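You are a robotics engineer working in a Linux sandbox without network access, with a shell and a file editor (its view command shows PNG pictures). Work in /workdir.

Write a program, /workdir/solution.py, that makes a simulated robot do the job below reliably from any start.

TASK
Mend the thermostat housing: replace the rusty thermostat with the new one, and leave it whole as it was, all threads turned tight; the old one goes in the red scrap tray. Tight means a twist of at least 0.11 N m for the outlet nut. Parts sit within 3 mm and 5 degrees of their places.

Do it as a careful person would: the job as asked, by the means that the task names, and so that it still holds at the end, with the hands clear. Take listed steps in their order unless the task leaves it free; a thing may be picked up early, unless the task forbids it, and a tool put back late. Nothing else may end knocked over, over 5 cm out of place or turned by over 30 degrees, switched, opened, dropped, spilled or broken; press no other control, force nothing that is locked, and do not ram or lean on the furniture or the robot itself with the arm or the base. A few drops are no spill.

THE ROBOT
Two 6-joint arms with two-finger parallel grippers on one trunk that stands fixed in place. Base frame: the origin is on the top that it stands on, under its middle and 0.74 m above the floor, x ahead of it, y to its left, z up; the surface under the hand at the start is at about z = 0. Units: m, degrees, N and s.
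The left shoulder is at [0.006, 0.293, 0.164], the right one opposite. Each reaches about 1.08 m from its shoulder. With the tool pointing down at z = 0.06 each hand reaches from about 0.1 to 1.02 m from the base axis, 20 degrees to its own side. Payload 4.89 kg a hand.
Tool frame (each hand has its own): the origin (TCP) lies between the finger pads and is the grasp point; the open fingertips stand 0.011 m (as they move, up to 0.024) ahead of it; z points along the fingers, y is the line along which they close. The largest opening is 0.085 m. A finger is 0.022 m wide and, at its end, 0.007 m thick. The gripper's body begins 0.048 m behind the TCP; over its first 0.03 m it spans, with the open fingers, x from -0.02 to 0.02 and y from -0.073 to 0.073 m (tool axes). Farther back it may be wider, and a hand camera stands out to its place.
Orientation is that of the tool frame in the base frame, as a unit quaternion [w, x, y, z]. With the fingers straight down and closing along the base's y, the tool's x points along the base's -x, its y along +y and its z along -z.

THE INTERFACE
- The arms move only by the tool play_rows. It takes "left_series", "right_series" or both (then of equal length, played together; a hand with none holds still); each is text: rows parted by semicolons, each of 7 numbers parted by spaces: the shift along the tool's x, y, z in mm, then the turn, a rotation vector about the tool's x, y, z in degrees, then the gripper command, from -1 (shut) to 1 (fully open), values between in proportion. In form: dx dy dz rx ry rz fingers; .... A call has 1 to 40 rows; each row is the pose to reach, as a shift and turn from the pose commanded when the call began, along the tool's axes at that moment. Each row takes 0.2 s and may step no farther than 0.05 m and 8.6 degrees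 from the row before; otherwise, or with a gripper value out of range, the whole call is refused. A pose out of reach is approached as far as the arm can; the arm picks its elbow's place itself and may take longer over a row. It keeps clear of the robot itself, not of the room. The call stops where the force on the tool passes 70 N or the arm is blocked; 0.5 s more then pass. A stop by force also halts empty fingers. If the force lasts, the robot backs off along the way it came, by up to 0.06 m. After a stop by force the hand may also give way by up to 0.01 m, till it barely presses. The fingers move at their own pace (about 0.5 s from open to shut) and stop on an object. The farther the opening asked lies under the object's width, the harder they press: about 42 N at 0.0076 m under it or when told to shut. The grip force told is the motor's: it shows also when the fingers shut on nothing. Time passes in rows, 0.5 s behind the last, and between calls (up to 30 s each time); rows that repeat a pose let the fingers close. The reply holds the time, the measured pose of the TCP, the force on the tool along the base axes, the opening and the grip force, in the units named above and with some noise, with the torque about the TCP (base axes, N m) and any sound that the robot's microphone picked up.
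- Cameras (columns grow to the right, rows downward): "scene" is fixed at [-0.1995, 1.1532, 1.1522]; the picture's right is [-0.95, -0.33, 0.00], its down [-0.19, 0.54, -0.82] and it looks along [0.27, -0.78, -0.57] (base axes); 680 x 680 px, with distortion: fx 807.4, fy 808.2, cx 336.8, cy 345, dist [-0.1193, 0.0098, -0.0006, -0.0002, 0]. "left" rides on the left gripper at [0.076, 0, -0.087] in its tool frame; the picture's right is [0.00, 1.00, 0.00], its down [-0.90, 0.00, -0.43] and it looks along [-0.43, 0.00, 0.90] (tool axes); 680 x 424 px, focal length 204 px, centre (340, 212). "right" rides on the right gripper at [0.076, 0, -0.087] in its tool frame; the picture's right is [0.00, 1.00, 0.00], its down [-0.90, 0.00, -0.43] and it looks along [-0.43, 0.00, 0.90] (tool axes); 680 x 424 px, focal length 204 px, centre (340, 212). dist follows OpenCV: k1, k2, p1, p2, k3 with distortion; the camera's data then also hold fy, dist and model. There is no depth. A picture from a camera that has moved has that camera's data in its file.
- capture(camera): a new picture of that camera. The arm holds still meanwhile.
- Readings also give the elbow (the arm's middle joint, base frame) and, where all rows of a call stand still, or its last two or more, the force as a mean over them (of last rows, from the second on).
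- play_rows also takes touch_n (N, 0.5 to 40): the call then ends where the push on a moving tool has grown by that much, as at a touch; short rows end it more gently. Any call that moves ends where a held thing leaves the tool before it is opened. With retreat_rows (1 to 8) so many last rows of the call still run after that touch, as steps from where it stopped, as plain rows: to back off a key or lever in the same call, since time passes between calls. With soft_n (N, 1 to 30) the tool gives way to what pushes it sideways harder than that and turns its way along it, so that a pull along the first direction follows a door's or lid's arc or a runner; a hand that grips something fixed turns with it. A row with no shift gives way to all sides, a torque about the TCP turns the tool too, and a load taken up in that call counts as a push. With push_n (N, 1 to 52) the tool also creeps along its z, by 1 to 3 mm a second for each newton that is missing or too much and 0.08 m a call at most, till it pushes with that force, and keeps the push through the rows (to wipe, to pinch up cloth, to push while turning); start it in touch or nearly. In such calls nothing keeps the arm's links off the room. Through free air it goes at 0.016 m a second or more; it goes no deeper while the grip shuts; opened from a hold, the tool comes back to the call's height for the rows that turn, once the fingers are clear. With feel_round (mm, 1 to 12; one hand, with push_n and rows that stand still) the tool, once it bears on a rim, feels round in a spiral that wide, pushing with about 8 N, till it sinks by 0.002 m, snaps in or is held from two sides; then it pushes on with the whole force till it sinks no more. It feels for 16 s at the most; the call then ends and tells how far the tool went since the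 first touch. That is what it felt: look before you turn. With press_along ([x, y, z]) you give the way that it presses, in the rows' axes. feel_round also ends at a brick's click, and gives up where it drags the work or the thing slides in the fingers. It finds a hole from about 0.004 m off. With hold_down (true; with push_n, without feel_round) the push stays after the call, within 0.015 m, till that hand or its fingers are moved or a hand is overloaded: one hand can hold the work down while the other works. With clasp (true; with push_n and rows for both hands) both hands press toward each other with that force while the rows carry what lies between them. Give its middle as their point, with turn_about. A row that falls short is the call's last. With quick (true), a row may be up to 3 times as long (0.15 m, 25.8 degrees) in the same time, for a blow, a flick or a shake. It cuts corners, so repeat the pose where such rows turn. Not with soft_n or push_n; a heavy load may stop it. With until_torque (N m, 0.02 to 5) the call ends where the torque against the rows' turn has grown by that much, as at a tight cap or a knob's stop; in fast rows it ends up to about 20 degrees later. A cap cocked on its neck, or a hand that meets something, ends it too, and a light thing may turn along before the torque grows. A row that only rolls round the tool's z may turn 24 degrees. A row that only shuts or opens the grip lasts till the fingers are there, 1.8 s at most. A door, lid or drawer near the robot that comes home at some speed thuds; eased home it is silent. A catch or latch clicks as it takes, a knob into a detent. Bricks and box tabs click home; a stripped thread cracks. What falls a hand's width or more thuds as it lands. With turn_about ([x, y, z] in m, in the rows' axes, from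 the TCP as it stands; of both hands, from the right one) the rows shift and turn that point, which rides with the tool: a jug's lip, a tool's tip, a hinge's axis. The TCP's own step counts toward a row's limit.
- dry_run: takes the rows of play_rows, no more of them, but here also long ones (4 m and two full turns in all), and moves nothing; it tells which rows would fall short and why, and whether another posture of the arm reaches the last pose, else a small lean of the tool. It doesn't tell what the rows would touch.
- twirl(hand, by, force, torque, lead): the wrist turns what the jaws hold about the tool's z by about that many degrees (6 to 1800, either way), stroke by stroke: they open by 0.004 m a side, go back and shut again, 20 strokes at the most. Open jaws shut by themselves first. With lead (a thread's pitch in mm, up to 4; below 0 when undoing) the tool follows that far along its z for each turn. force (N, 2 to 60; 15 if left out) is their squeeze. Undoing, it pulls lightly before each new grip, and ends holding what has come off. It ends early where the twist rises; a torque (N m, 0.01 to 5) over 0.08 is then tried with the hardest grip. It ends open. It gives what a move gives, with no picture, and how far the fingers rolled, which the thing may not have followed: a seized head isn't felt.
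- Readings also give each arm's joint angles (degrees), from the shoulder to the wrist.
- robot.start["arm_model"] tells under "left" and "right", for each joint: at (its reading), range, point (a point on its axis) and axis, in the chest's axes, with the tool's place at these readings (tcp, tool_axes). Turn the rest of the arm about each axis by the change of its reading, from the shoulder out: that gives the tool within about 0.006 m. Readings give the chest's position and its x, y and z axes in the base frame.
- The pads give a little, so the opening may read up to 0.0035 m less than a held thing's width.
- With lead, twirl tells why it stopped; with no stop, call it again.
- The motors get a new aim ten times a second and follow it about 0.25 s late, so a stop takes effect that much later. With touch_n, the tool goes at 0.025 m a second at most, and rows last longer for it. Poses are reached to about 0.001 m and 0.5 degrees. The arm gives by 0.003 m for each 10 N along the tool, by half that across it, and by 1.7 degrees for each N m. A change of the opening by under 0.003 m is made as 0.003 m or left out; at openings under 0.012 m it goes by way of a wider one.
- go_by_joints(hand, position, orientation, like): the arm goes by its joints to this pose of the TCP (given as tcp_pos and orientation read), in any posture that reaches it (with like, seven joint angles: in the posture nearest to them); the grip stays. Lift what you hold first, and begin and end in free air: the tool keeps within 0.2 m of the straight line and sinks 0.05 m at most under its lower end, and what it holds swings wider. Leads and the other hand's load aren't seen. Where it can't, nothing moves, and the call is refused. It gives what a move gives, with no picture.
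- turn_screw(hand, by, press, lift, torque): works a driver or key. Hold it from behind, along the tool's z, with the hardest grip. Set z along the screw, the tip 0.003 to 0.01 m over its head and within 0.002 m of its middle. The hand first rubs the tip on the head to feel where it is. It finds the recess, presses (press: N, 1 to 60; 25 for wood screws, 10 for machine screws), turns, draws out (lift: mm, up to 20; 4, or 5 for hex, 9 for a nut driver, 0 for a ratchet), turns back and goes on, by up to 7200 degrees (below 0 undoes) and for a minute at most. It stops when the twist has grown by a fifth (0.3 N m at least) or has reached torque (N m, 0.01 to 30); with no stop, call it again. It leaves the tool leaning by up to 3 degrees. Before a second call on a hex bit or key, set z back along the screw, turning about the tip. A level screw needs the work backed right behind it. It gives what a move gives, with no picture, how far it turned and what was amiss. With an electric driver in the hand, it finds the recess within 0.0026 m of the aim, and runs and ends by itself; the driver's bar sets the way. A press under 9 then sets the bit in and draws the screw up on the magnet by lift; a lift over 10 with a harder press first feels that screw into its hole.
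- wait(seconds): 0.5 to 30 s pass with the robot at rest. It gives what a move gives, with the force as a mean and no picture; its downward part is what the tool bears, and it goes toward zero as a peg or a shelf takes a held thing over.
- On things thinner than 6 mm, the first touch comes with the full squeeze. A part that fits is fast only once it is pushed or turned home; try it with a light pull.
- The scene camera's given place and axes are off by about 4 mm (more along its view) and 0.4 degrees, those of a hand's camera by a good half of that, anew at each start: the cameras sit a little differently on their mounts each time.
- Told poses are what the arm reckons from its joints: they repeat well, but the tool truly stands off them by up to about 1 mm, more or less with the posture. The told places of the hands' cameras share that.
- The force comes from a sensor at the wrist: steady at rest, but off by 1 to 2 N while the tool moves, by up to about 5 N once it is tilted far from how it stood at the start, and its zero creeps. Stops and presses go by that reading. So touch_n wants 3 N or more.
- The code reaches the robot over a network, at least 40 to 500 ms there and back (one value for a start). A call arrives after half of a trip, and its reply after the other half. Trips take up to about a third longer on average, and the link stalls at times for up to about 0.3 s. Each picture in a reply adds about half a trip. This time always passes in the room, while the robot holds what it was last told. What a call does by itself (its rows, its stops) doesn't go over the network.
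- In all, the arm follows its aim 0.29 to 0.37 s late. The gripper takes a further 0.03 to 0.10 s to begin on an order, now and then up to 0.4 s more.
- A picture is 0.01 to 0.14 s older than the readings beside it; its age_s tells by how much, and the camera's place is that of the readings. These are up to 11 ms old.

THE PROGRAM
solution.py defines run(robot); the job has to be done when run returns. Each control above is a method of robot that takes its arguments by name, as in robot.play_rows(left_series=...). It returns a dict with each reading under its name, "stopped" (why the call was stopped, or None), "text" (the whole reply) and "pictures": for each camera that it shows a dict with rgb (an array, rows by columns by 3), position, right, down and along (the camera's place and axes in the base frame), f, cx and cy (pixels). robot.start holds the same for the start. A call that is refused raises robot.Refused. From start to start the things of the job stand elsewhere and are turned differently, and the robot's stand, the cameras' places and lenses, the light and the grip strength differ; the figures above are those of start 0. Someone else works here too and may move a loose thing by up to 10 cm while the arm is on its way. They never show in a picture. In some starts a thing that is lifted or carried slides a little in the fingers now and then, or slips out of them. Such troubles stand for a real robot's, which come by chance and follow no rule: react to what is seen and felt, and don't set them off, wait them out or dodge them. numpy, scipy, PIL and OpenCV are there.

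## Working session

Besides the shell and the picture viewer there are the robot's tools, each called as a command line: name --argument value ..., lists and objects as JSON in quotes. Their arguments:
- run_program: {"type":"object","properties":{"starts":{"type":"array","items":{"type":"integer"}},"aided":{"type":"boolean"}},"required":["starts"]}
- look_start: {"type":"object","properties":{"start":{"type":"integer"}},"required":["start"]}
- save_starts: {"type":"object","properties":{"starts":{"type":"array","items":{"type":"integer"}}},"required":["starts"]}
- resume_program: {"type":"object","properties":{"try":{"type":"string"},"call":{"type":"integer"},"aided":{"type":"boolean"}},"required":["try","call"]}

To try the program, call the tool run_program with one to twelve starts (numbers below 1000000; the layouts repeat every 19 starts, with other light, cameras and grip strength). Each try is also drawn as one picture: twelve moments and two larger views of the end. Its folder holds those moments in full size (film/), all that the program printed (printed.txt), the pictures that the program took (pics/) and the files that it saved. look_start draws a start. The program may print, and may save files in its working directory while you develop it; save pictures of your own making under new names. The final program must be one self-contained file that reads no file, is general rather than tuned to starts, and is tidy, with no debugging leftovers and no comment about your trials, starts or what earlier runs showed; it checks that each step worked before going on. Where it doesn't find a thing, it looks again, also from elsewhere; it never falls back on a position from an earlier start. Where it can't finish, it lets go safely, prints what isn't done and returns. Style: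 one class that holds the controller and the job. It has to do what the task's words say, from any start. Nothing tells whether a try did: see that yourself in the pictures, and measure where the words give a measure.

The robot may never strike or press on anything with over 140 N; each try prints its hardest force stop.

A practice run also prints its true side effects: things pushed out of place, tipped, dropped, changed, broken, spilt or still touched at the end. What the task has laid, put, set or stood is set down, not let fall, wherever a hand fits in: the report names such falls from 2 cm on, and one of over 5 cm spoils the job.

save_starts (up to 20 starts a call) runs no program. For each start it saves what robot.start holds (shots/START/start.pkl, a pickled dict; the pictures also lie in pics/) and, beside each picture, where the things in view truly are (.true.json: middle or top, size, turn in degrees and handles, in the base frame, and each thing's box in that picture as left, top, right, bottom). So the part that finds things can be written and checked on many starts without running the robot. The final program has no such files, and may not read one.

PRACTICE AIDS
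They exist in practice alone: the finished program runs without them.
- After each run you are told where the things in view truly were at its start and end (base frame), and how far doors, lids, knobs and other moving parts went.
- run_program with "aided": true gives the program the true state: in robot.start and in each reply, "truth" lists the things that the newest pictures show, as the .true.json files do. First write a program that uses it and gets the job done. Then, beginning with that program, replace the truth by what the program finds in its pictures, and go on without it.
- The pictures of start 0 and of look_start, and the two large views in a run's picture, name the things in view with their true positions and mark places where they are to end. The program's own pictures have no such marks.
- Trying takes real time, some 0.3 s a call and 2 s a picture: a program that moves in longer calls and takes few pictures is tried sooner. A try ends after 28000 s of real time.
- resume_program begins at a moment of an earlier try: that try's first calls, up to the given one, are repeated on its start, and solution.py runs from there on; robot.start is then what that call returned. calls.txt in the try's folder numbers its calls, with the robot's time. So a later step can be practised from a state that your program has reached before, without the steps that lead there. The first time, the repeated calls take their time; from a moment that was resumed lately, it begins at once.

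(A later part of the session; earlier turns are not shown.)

View /workdir/v/sc1.png

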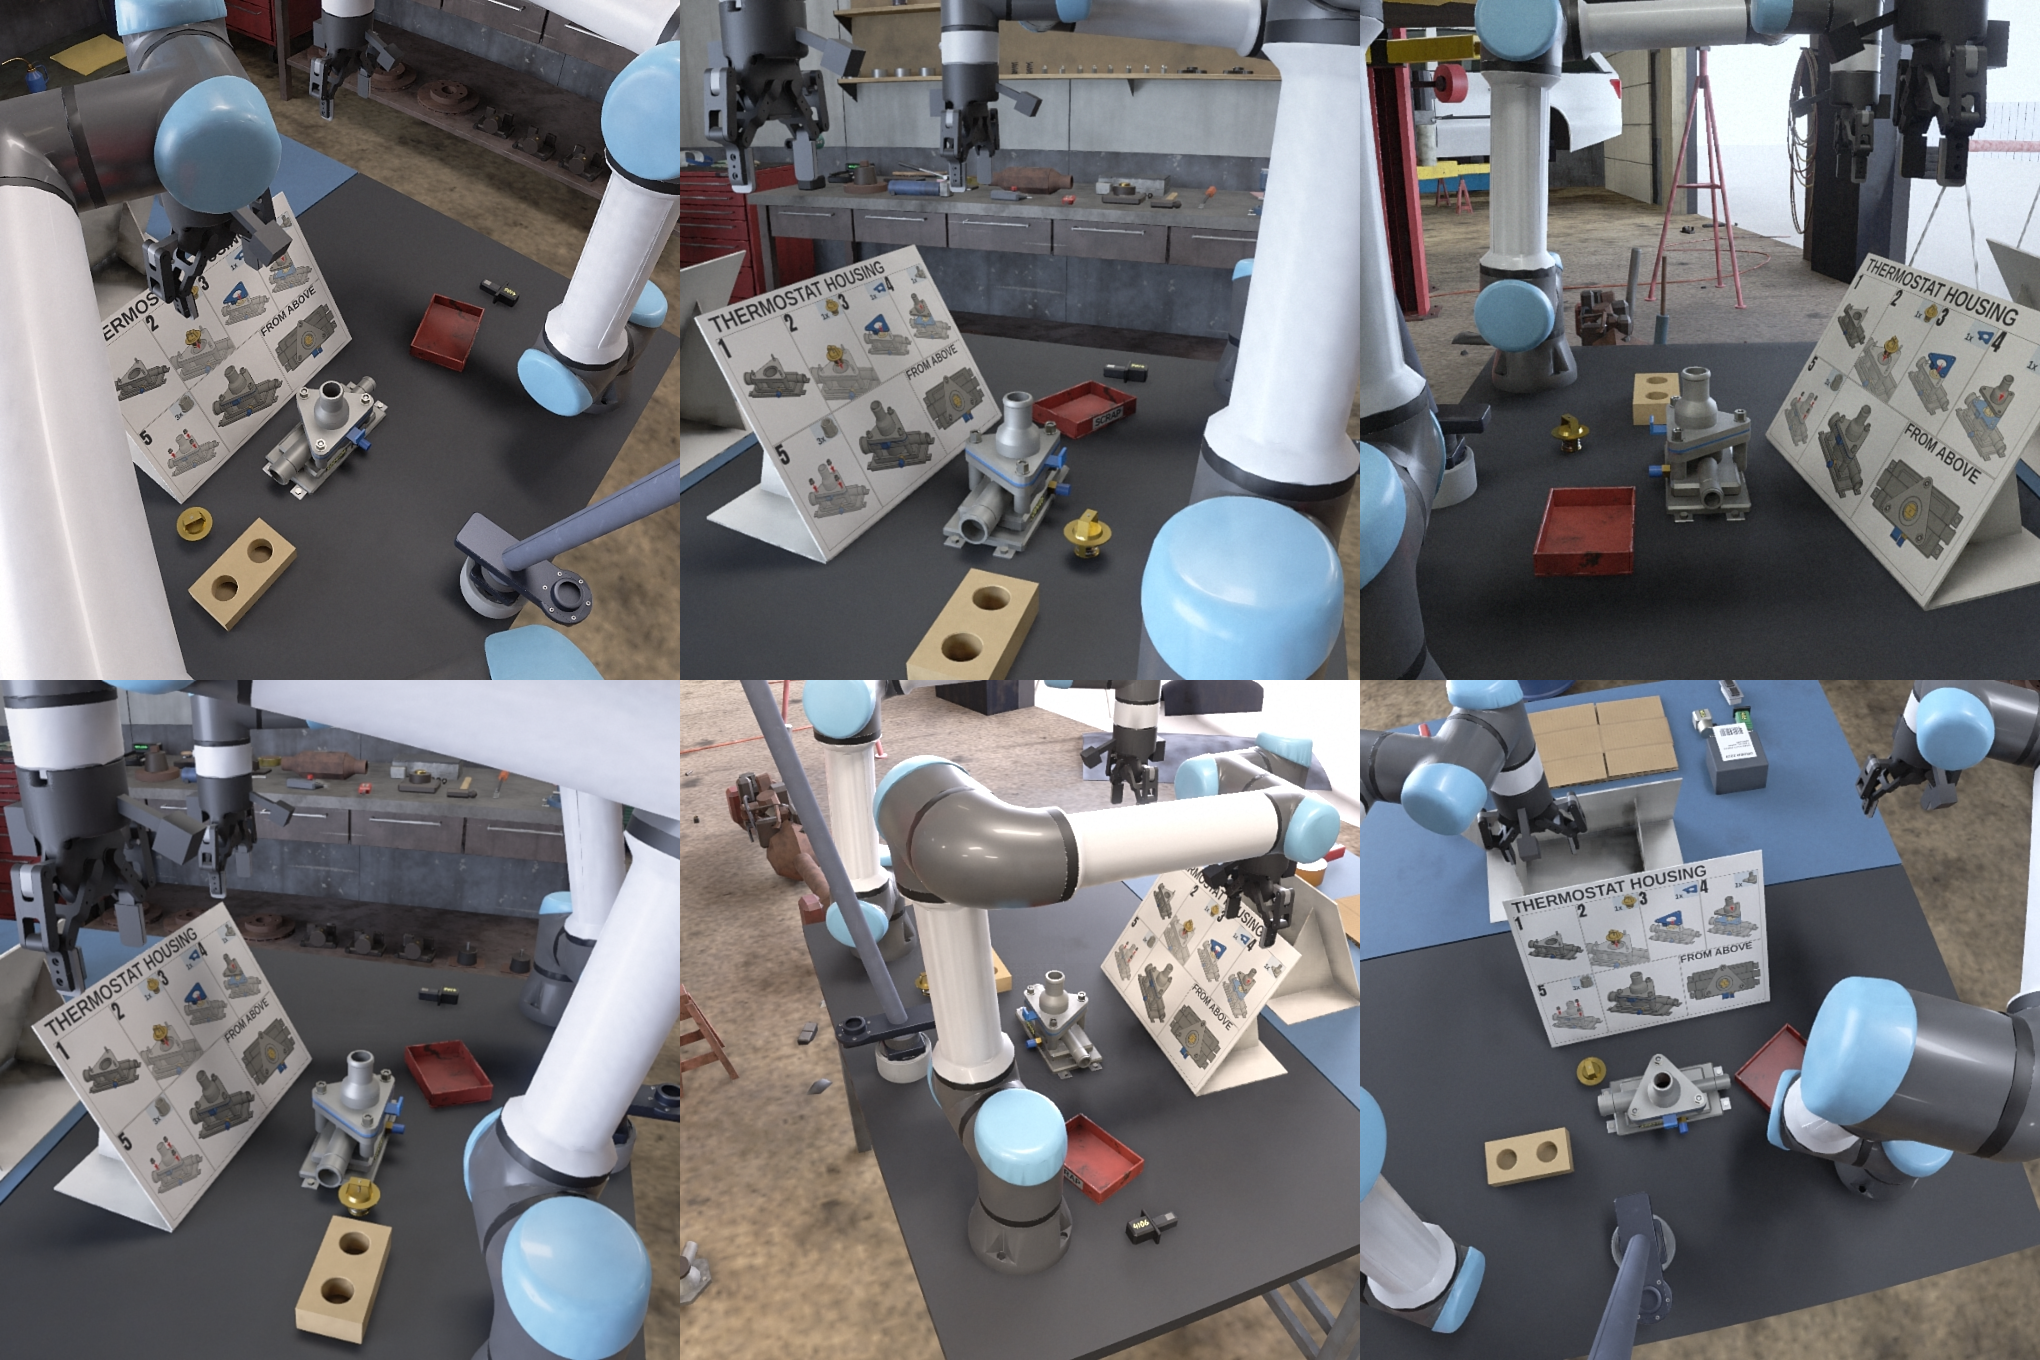

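View /workdir/v/sc2.png

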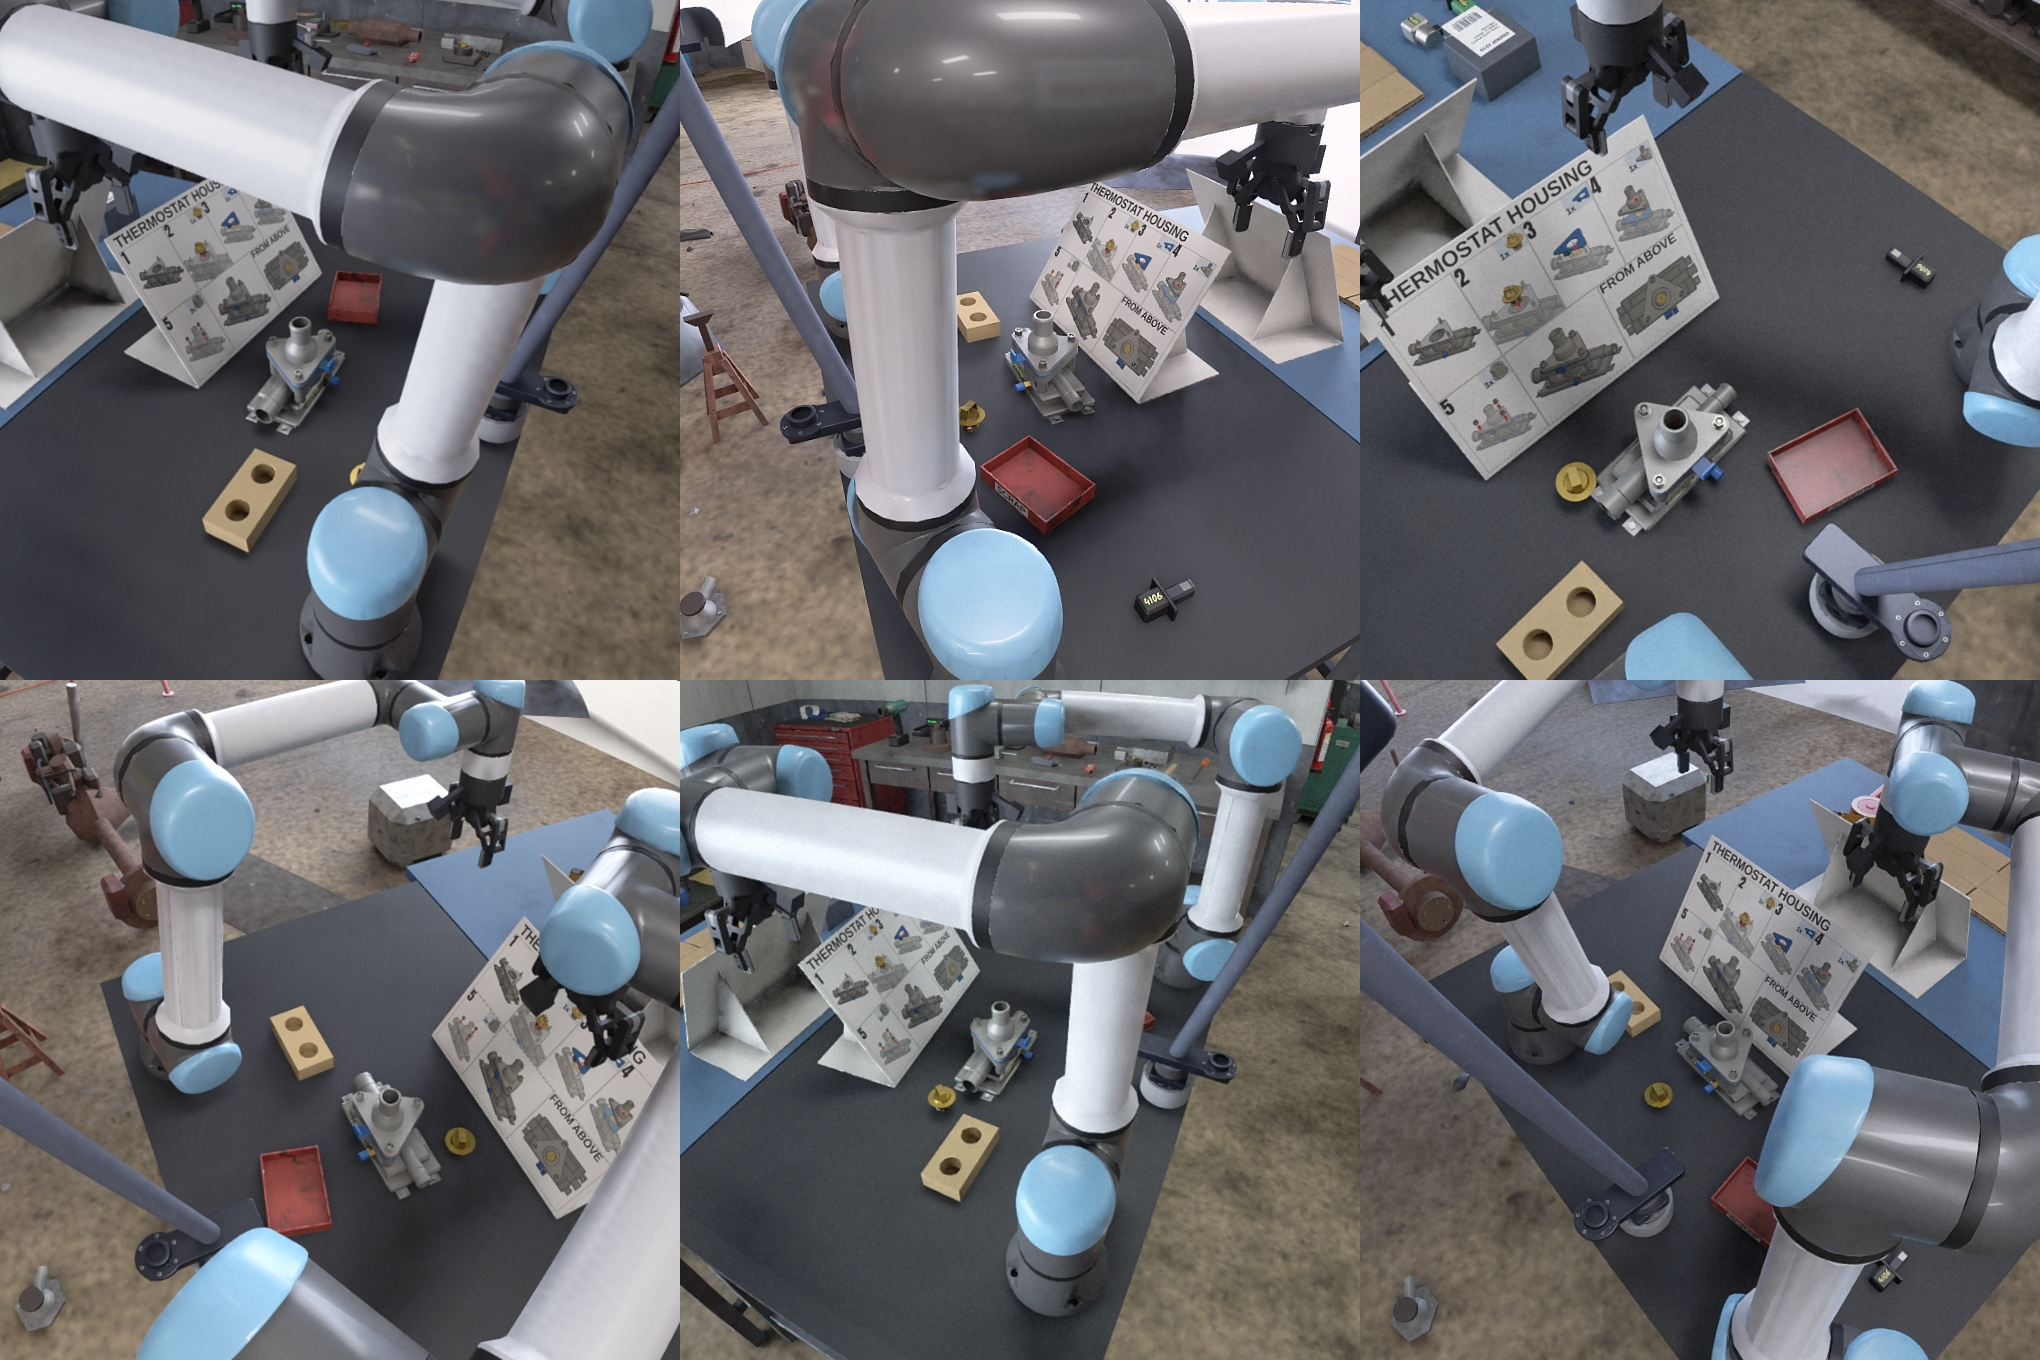

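```bash
cd /workdir; mkdir -p dev; cat > dev/base.py <<'EOF'
import numpy as np, cv2, pickle
from scipy.spatial.transform import Rotation as Rot

def down(yaw=0.0, pitch=0.0, roll=0.0):
    """yaw 0: camera on the -x side, looking to +x. pitch>0: tool z leans to where camera looks"""
    R0 = np.diag([-1.0, 1.0, -1.0])
    return Rot.from_euler('z', yaw, degrees=True).as_matrix() @ Rot.from_euler('y', -pitch, degrees=True).as_matrix() @ Rot.from_euler('x', roll, degrees=True).as_matrix() @ R0

class B:
    def __init__(s, robot):
        s.r = robot; s.last = robot.start; s.cmd = {}; s.g = {}
        s.shots = []
        for h in ('left', 'right'):
            s.cmd[h] = s.pose(h)
            w = s.last[h+'_gripper_width']
            s.g[h] = w if s.last[h+'_gripper_force'] < 5 else 0
    def pose(s, h):
        q = s.last[h+'_orientation']
        return np.array(s.last[h+'_tcp_pos']), Rot.from_quat([q[1], q[2], q[3], q[0]]).as_matrix()
    def show(s, h, tag=''):
        l = s.last
        p, R = s.pose(h)
        e = Rot.from_matrix(R @ np.diag([-1., 1, -1])).as_euler('ZYX', degrees=True)
        print(tag, 't', l['time'], 'p', p, 'e', e.round(1), 'F', l[h+'_ft_force'], 'M', l[h+'_moment'], 'w', l[h+'_gripper_width'], l[h+'_gripper_force'], 'J', l[h+'_joint angles'], 'STOP' if l['stopped'] else '', l['stopped'] or '')
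        extra = [x for x in l['text'].split('\n') if not x.startswith(('time', 'left_', 'right_', 'chest'))]
        if extra: print('    ', extra)
    def play(s, h, poses, **kw):
        p0, R0 = s.cmd[h]
        rows = []
        for p, R, w in poses:
            d = R0.T @ (p - p0) * 1000
            rv = Rot.from_matrix(R0.T @ R).as_rotvec(degrees=True)
            rows.append(' '.join('%.3f' % v for v in [*d, *rv, np.clip(w / 0.0425 - 1, -1, 1)]))
        s.last = s.r.play_rows(**{h+'_series': '; '.join(rows)}, **kw)
        s.g[h] = poses[-1][2]
        if s.last['stopped'] or any(k in kw for k in ('push_n', 'soft_n')):
            s.cmd[h] = s.pose(h)
        else:
            s.cmd[h] = (poses[-1][0], poses[-1][1])
        return s.last
    def move(s, h, p=None, R=None, w=None, step=0.04, rstep=8, **kw):
        p0, R0 = s.cmd[h]
        p = p0 if p is None else np.array(p, float); R = R0 if R is None else R
        w = s.g[h] if w is None else w
        rv = Rot.from_matrix(R0.T @ R).as_rotvec()
        n = int(max(1, np.ceil(np.linalg.norm(p-p0)/step), np.ceil(np.degrees(np.linalg.norm(rv))/rstep)))
        poses = [(p0+(p-p0)*k/n, R0 @ Rot.from_rotvec(rv*k/n).as_matrix(), w) for k in range(1, n+1)]
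        for i in range(0, n, 40):
            s.play(h, poses[i:i+40], **kw)
            if s.last['stopped']: break
        return s.last
    def grip(s, h, w, n=1):
        return s.play(h, [(*s.cmd[h], w)]*n)
    def snap(s, cam, tag=''):
        r = s.r.capture(camera=cam)
        pic = dict(r['pictures'][cam]); pic['tag'] = tag; pic['cam'] = cam; pic['truth'] = r.get('truth')
        if cam != 'scene': pic['pose'] = s.pose(cam); pic['w'] = s.last[cam+'_gripper_width']
        s.shots.append(pic)
        pickle.dump(pic, open('shot_%02d_%s.pkl' % (len(s.shots)-1, tag), 'wb'))
        return r
    def truth(s, name, rep=None):
        return [t for t in (rep or s.r.start)['truth'] if t['name'] == name]
EOF
cat > dev/e1.py <<'EOF'

def run(robot):
    b = B(robot)
    print(robot.start.get('truth'))
    h='left'
    b.move('right',[0.35,-0.45,0.39]); b.show('right')
    print(b.last.keys(), b.last['pictures'].keys())
    b.move(h,[0.33,0.1,0.39]); b.show(h)
    for y in (0.08,-0.06,-0.18):
        b.move(h,[0.50,y,0.30],down(0,30)); b.show(h); r=b.snap(h,'leaf')
        b.move(h,[0.50,y,0.20],down(0,30)); b.show(h); b.snap(h,'leaf')
    print(r.keys(), r['text'])
    b.move(h,[0.42,-0.03,0.25],down(0,0)); b.show(h); b.snap(h,'house')
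    b.move(h,[0.33,-0.03,0.18],down(0,0)); b.show(h); b.snap(h,'house')
    b.move(h,[0.37,-0.03,0.17],down(0,-25)); b.show(h); b.snap(h,'house')
    b.move(h,[0.33,-0.03,0.18],down(-90,0)); b.show(h); b.snap(h,'house')
    b.move(h,[0.33,0.10,0.18],down(-90,0)); b.show(h); b.snap(h,'house')
    b.move(h,[0.33,0.10,0.12],down(-90,20)); b.show(h); b.snap(h,'house')
    b.move(h,[0.447,0.10,0.18],down(-90,0)); b.show(h)
    b.move(h,[0.447,0.03,0.07],down(-90,15)); b.show(h); b.snap(h,'thermo')
    b.move(h,[0.447,-0.027,0.08],down(-90,0)); b.show(h); b.snap(h,'thermo')
    b.move(h,[0.447,0.0,0.22],down(-90,0)); b.show(h)
    b.move(h,[0.306,0.023,0.22],down(0,0)); b.show(h)
    b.move(h,[0.25,-0.03,0.2],down(0,0)); b.show(h)
    b.move(h,[0.26,-0.03,0.115],down(0,20)); b.show(h); b.snap(h,'tab')
    b.move(h,[0.25,-0.03,0.25],down(0,0)); b.show(h)
    b.move(h,[0.3,0.0,0.33],down(0,-25)); b.show(h); b.snap(h,'over')
EOF
cat dev/base.py dev/e1.py > solution.py
```

```text
(no output)
```

run_program --starts '[0]' --aided true

```text
start 0: the program ran to its end; ended at 57 s after 39 calls; force stops 0; side effects: none; picture: runs/002_start0/film.png
truly, at the start (base frame, m): new thermostat middle [0.447, -0.027, 0.026], turned -93.0 degrees; outlet gasket middle [0.335, -0.03, 0.077], turned -90.0 degrees; water outlet middle [0.346, -0.03, 0.109], turned -90.0 degrees; outlet nut middle [0.386, -0.03, 0.086], turned -90.0 degrees; outlet nut middle [0.306, 0.023, 0.086], turned -90.0 degrees; outlet nut middle [0.306, -0.083, 0.086], turned -90.0 degrees; leaflet middle [0.613, -0.059, 0.133], turned -90.0 degrees; thermostat stand middle [0.28, 0.22, 0.017], turned -90.0 degrees
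truly, at the end (base frame, m): new thermostat middle [0.447, -0.027, 0.026], turned -93.0 degrees; outlet gasket middle [0.335, -0.03, 0.077], turned -90.0 degrees; water outlet middle [0.346, -0.03, 0.109], turned -90.0 degrees; outlet nut middle [0.386, -0.03, 0.086], turned -90.0 degrees; outlet nut middle [0.306, 0.023, 0.086], turned -90.0 degrees; outlet nut middle [0.306, -0.083, 0.086], turned -90.0 degrees; rusty thermostat middle [0.33, -0.03, 0.063], turned -90.0 degrees; red scrap tray top [0.147, -0.08, 0.004], turned 108.0 degrees; red scrap tray middle [0.147, -0.08, 0.014], turned 108.0 degrees; thermostat stand middle [0.28, 0.22, 0.017], turned -90.0 degrees; air flow sensor middle [0.29, -0.49, 0.013], turned 1.0 degrees; leaflet middle [0.613, -0.059, 0.133], turned -90.0 degrees
-0.5, -0.4, -0.7] M [0.05, -0.09, 0.01] w 0.0851 0.0 J [31.0, -8.2, 0.0, 122.8, 114.6, 89.7, -59.1]  
     ["left joints allow a turn about the tool's z of: [110.0, -230.0]"]
 t 35.7 p [0.3298 0.0996 0.1201] e [-90.1 -19.9  -0.2] F [0.5, 0.6, 0.3] M [-0.12, 0.05, -0.01] w 0.0851 0.1 J [19.5, -9.3, 0.0, 138.4, 135.8, 71.2, -69.5]  
     ["left joints allow a turn about the tool's z of: [100.0, -240.0]"]
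 t 38.3 p [0.4466 0.1002 0.18  ] e [-90.2   0.    0. ] F [-0.6, -0.4, -0.7] M [0.05, -0.1, 0.0] w 0.0851 0.1 J [24.1, 3.8, 0.0, 111.2, 115.1, 90.0, -66.1]  
     ["left joints allow a turn about the tool's z of: [110.0, -240.0]"]
 t 40.2 p [0.4469 0.0301 0.0703] e [-90.2 -14.6  -0.1] F [0.4, 0.4, 0.1] M [-0.08, 0.05, -0.01] w 0.0851 0.1 J [25.0, 15.8, 0.0, 119.7, 141.7, 76.7, -64.4]  
     ["left joints allow a turn about the tool's z of: [110.0, -240.0]"]
 t 42.4 p [ 0.4475 -0.0152  0.0779] e [-93.4   1.2   0. ] F [3.3, 41.1, -0.9] M [0.1, -0.14, -2.37] w 0.0851 0.0 J [35.4, 21.9, 0.0, 105.3, 126.6, 91.0, -58.0]  
     ["left joints allow a turn about the tool's z of: [120.0, -230.0]"]
 t 44.9 p [4.464e-01 2.000e-04 2.194e-01] e [-89.8  -0.    0.2] F [-0.5, -0.1, 0.2] M [0.01, -0.1, 0.0] w 0.0851 0.1 J [33.8, 11.0, 0.0, 96.8, 107.9, 90.1, -56.1]  
     ["left joints allow a turn about the tool's z of: [110.0, -230.0]"]
 t 48.4 p [0.3057 0.0233 0.2201] e [-0.1 -0.2 -0.2] F [-1.0, -0.2, -0.2] M [0.05, -0.16, 0.01] w 0.0851 0.0 J [41.5, -3.4, 0.0, 112.2, 109.1, 90.0, 41.4]  
     ["left joints allow a turn about the tool's z of: [210.0, -130.0]"]
 t 49.9 p [ 0.2493 -0.0296  0.1998] e [-0.2 -0.2  0. ] F [-0.5, -0.1, -0.3] M [0.02, -0.06, -0.01] w 0.0851 0.0 J [51.3, 0.7, 0.0, 111.3, 112.2, 90.2, 51.1]  
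     ["left joints allow a turn about the tool's z of: [220.0, -120.0]"]
 t 51.6 p [ 0.2599 -0.0299  0.115 ] e [ -0.1 -20.    0. ] F [-0.5, -1.6, 0.3] M [0.21, -0.06, 0.14] w 0.0851 0.0 J [58.6, 7.4, 0.0, 124.4, 142.6, 106.9, 57.0]  
     ["left joints allow a turn about the tool's z of: [230.0, -110.0]"]
 t 54.1 p [ 0.2492 -0.0292  0.2502] e [ 0.2 -0.2 -0.2] F [-0.6, -0.1, -0.3] M [0.02, -0.1, 0.0] w 0.0851 0.0 J [51.2, -1.7, 0.0, 106.0, 104.6, 90.0, 51.4]  
     ["left joints allow a turn about the tool's z of: [220.0, -120.0]"]
 t 56.0 p [2.992e-01 2.000e-04 3.305e-01] e [-0.2 24.8 -0.3] F [-0.3, 0.7, -0.3] M [-0.13, -0.05, 0.01] w 0.0851 0.0 J [36.5, 5.0, 0.0, 85.3, 70.1, 75.3, 33.8]  
     ["left joints allow a turn about the tool's z of: [200.0, -140.0]"]
```

```bash
cd /workdir; ls runs/002_start0 runs/002_start0/pics; head -c 5000 runs/002_start0/printed.txt | tail -c 3500; cat runs/002_start0/calls.txt | cut -c1-200 | head
```

```text
runs/002_start0:
calls.txt
film
film.png
pics
printed.txt
shot_00_leaf.pkl
shot_01_leaf.pkl
shot_02_leaf.pkl
shot_03_leaf.pkl
shot_04_leaf.pkl
shot_05_leaf.pkl
shot_06_house.pkl
shot_07_house.pkl
shot_08_house.pkl
shot_09_house.pkl
shot_10_house.pkl
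shot_11_house.pkl
shot_12_thermo.pkl
shot_13_thermo.pkl
shot_14_tab.pkl
shot_15_over.pkl
solution.py

runs/002_start0/pics:
000_left.json
000_left.png
000_right.json
000_right.png
000_scene.json
000_scene.png
005_left.json
005_left.png
007_left.json
007_left.png
010_left.json
010_left.png
012_left.json
012_left.png
014_left.json
014_left.png
017_left.json
017_left.png
019_left.json
019_left.png
022_left.json
022_left.png
024_left.json
024_left.png
027_left.json
027_left.png
029_left.json
029_left.png
031_left.json
031_left.png
035_left.json
035_left.png
038_left.json
038_left.png
044_left.json
044_left.png
048_left.json
048_left.png
th', 'left_gripper_force', 'left_joint angles', 'left_elbow', 'right_tcp_pos', 'right_orientation', 'right_ft_force', 'right_moment', 'right_gripper_width', 'right_gripper_force', 'right_joint angles', 'right_elbow', "right joints allow a turn about the tool's z of", 'chest position', 'chest axes', 'truth', 'pictures']) dict_keys([])
 t 4.2 p [0.3301 0.1004 0.3896] e [ 0.  -0.2  0. ] F [-1.2, -0.3, 0.1] M [0.06, -0.18, -0.01] w 0.0851 0.0 J [31.2, -12.6, 0.0, 94.9, 82.4, 90.1, 31.2]  
     ["left joints allow a turn about the tool's z of: [200.0, -140.0]"]
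 t 6.3 p [0.4997 0.0799 0.3003] e [  0.  -29.9  -0.1] F [-1.4, -2.8, -0.9] M [0.3, -0.23, 0.25] w 0.0851 0.1 J [30.0, -2.1, 0.0, 110.4, 134.9, 104.3, 26.7]  
     ["left joints allow a turn about the tool's z of: [200.0, -140.0]"]
 t 8.7 p [0.4999 0.0801 0.1998] e [  0.  -30.1  -0.1] F [-1.6, -3.1, 0.9] M [0.36, -0.12, 0.29] w 0.0851 0.0 J [30.1, 4.6, 0.0, 120.1, 151.5, 104.4, 26.7]  
     ["left joints allow a turn about the tool's z of: [200.0, -140.0]"]
 t 11.5 p [ 0.4994 -0.0599  0.3002] e [  0.2 -30.1  -0.2] F [-1.2, -2.5, -0.8] M [0.28, -0.18, 0.23] w 0.0851 0.1 J [43.0, 12.4, 0.0, 93.7, 129.1, 109.9, 38.9]  
     ["left joints allow a turn about the tool's z of: [210.0, -130.0]"]
 t 13.9 p [ 0.4998 -0.0604  0.1996] e [  0.  -30.1  -0.1] F [-1.2, -2.3, 0.1] M [0.24, -0.12, 0.23] w 0.0851 0.1 J [43.0, 17.8, 0.0, 102.7, 143.6, 109.9, 38.9]  
     ["left joints allow a turn about the tool's z of: [210.0, -130.0]"]
 t 16.4 p [ 0.4992 -0.1798  0.2997] e [  0. -30.   0.] F [-0.3, -2.7, -0.4] M [0.31, -0.04, 0.23] w 0.0851 0.1 J [50.7, 26.0, 0.0, 74.5, 120.6, 112.8, 46.6]  
     ["left joints allow a turn about the tool's z of: [220.0, -120.0]"]
 t 18.8 p [ 0.4998 -0.1801  0.1999] e [  0.2 -30.1  -0.2] F [-1.0, -3.0, -0.3] M [0.35, -0.13, 0.28] w 0.0851 0.0 J [50.6, 30.0, 0.0, 83.7, 134.0, 112.7, 46.5]  
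     ["left joints allow a turn about the tool's z of: [220.0, -120.0]"]
dict_keys(['stopped', 'text', 'taken', 'truth', 'pictures']) taken
 t 21.6 p [ 0.4194 -0.0305  0.2502] e [-0.1 -0.2 -0.2] F [-0.5, -0.7, -0.7] M [0.09, -0.09, 0.01] w 0.0851 0.0 J [38.0, 10.5, 0.0, 92.8, 103.6, 90.0, 37.9]  
     ["left joints allow a turn about the tool's z of: [210.0, -130.0]"]
 t 23.9 p [ 0.3297 -0.03    0.1799] e [ 0.  -0.2  0. ] F [-0.4, -0.6, -0.7] M [0.1, -0.08, 0.01] w 0.0851 0.1 J [44.4, 6.9, 0.0, 107.9, 114.9, 90.2, 44.3]  
     ["left joints allow a turn about the tool's z of: [220.0, -130.0]"]
 t 26.5 p [ 0.3703 -0.0297  0.1698] e [-0.2 25.  -0.1] F [-0.1, 0.4, 0.3] M [-0.09, -0.07, 0.0] w 0.0851 0.1 J [34.8, 18.7, 0.0, 92.4, 90.2, 76.1, 32.0]  
     ["left joints allow a turn about the tool's z of: [200.0, -140.0]"]
 t 30.7 p [ 0.3299 -0.03    0.1805] e [-90.2  -0.1  -0.1] F [-0.3, 0.2, -0.4] M [-0.02, -0.05, -0.01] w 0.0851 0.0 J [44.2, 6.9, 0.0, 107.8, 114.6, 89.8, -46.0]  
     ["left joints allow a turn about the tool's z of: [130.0, -220.0]"]
 t 33.3 p [0.3294 0.1    0.1794] e [-90.2  -0.2  -0.1] F [-0.5, -0.4, -0.7] M [0.05, -0.09, 0.01] w 0.0851 0.0 J [31.0, -8.2, 0.0, 122.8, 114.6, 89.7, -59.1]  
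     ["left joints allow a turn about the tool's z of: [110.0, -230.0]"]
 t 35.7 p [0.3298 0.0996 0.1201] e [-90.1 -19.9  -0.2] F [0.5, 0.6, 0.3] M [-0.12, 0.05, -0.01] w 0.0851 0.1 J [19.5, -9.3, 0.0, 138.4, 135.8, 71.2, -69.5]  
     ["left joints allow a turn about the tool's z of: [100.0, -240.0]"]
 t 38.3 p [0.4466 0.1002 0.18  ] e [-90.2   0.    0. ] F [-0.6, -0.4, -0.7] M [0.051 2.3 s play_rows
2 4.2 s play_rows
3 6.3 s play_rows
4 6.8 s capture
5 8.7 s play_rows
6 9.1 s capture
7 11.5 s play_rows
8 11.9 s capture
9 13.9 s play_rows
10 14.3 s capture
```

```bash
cd /workdir; cat > dev/mont.py <<'EOF'
import sys,glob,pickle,cv2,numpy as np
# mont.py run ids cols scale [rot]
run=sys.argv[1]; ids=eval(sys.argv[2]); cols=int(sys.argv[3]); sc=float(sys.argv[4]); opt=sys.argv[5:] 
ims=[]
for i in ids:
    f=glob.glob(f'runs/{run}*/shot_{i:02d}_*.pkl')+glob.glob(f'runs/{run}*/shot_{i:03d}_*.pkl')
    p=pickle.load(open(f[0],'rb')); im=np.ascontiguousarray(p['rgb'][:,:,::-1])
    for o in opt:
        if o.startswith('crop'):
            a,b,c,d=eval(o[4:]); im=im[b:d,a:c]
    if 'rot' in opt: im=im[::-1,::-1]
    im=cv2.resize(im,None,fx=sc,fy=sc,interpolation=cv2.INTER_CUBIC)
    cv2.putText(im,f"{i} {p['tag']}",(5,20),0,0.6,(0,255,255),2)
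    ims.append(im)
while len(ims)%cols: ims.append(ims[0]*0)
cv2.imwrite('v/m.png',np.vstack([np.hstack(ims[i:i+cols]) for i in range(0,len(ims),cols)]))
EOF
python3 dev/mont.py 002 "[1,3,5,2]" 2 1.5 rot
```

```text
(no output)
```

View /workdir/v/m.png

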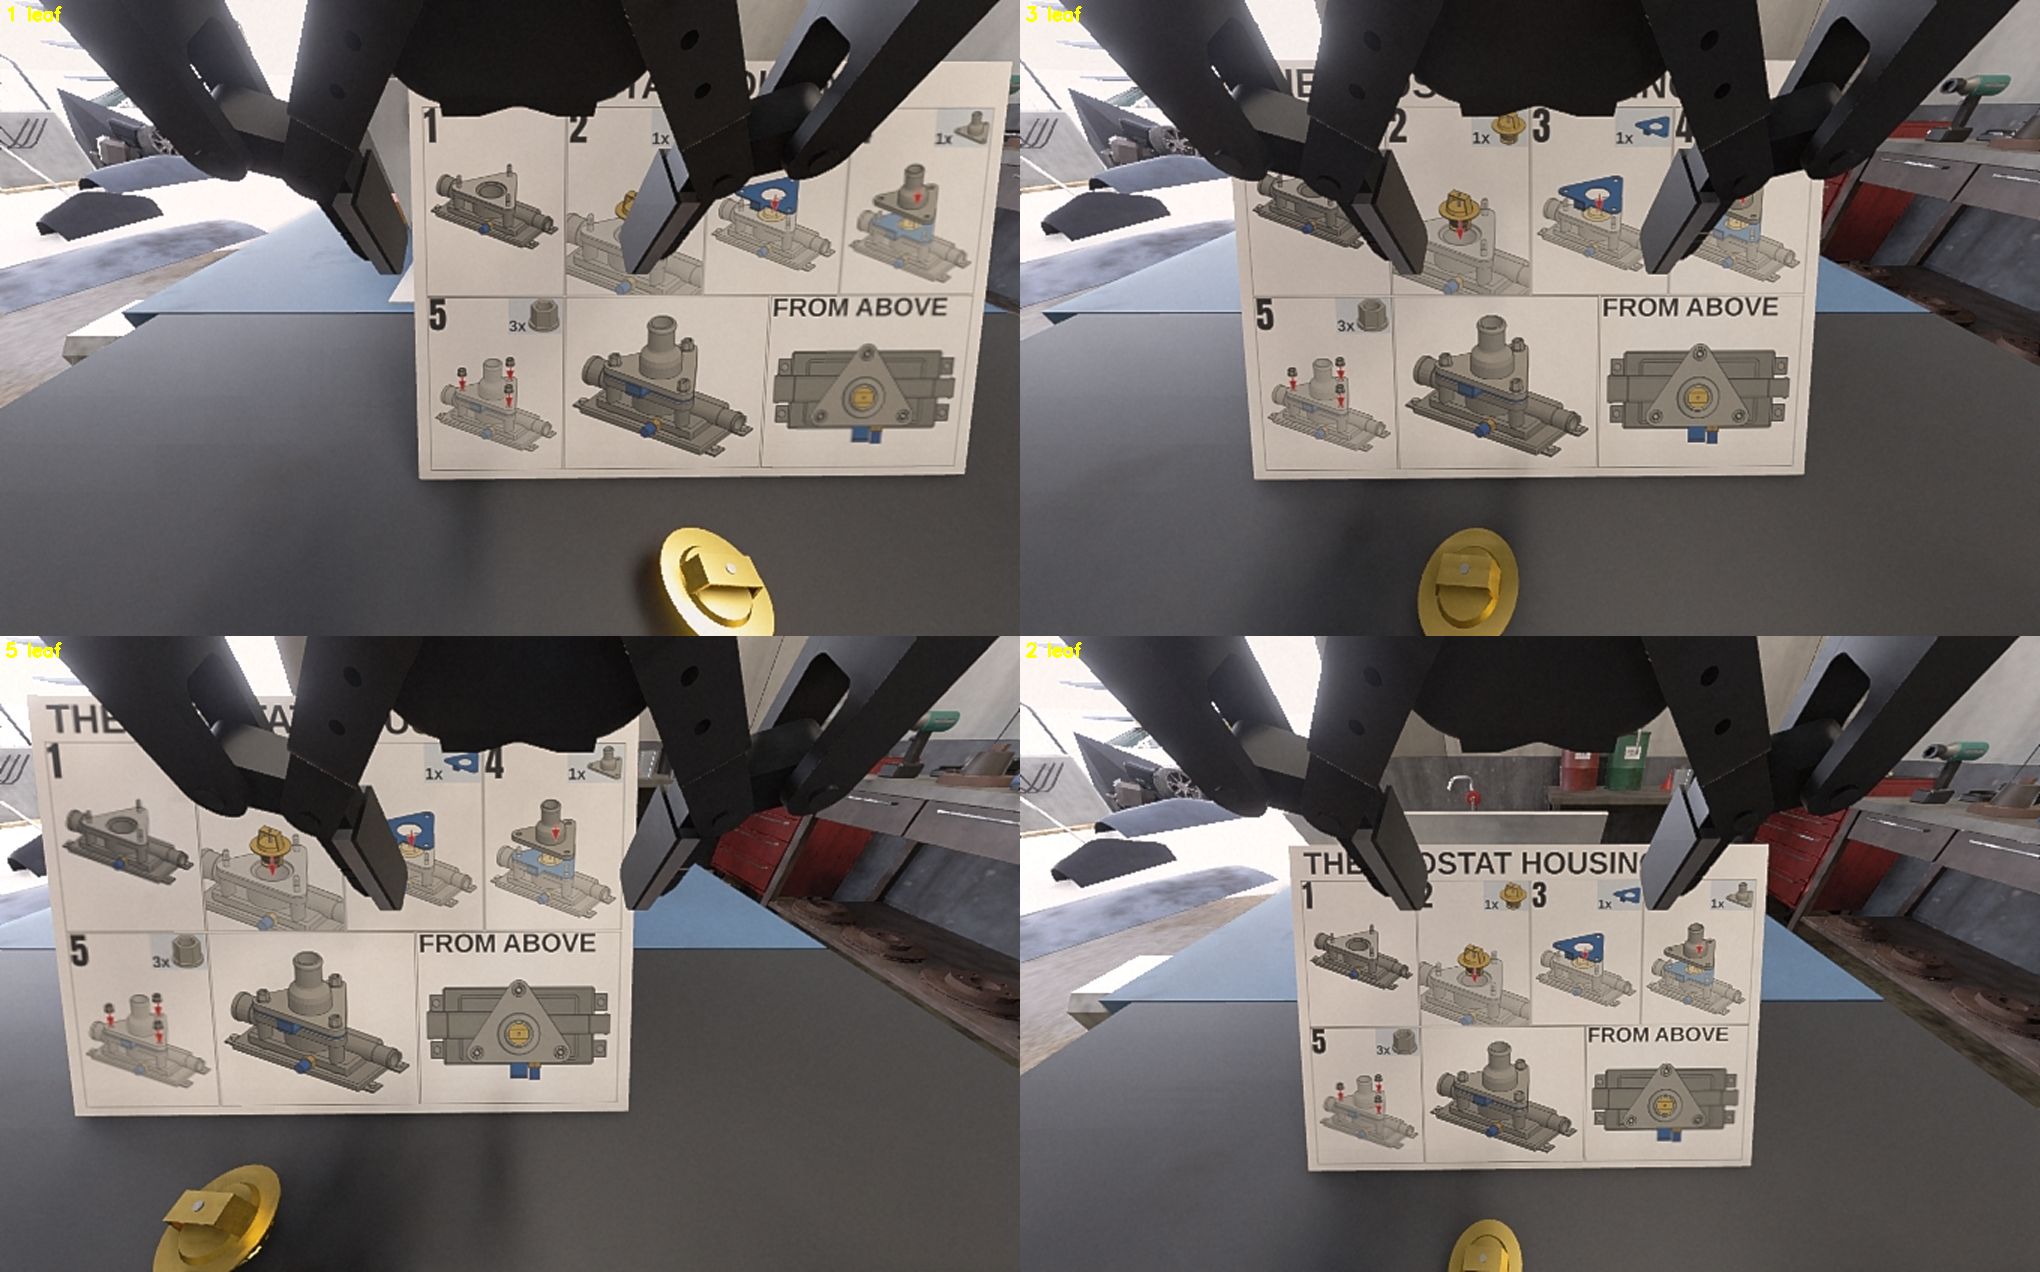

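```bash
cd /workdir; python3 dev/mont.py 002 "[7,8,11,12,13,14]" 2 2.2 rot "crop(110,0,570,320)"
```

```text
(no output)
```

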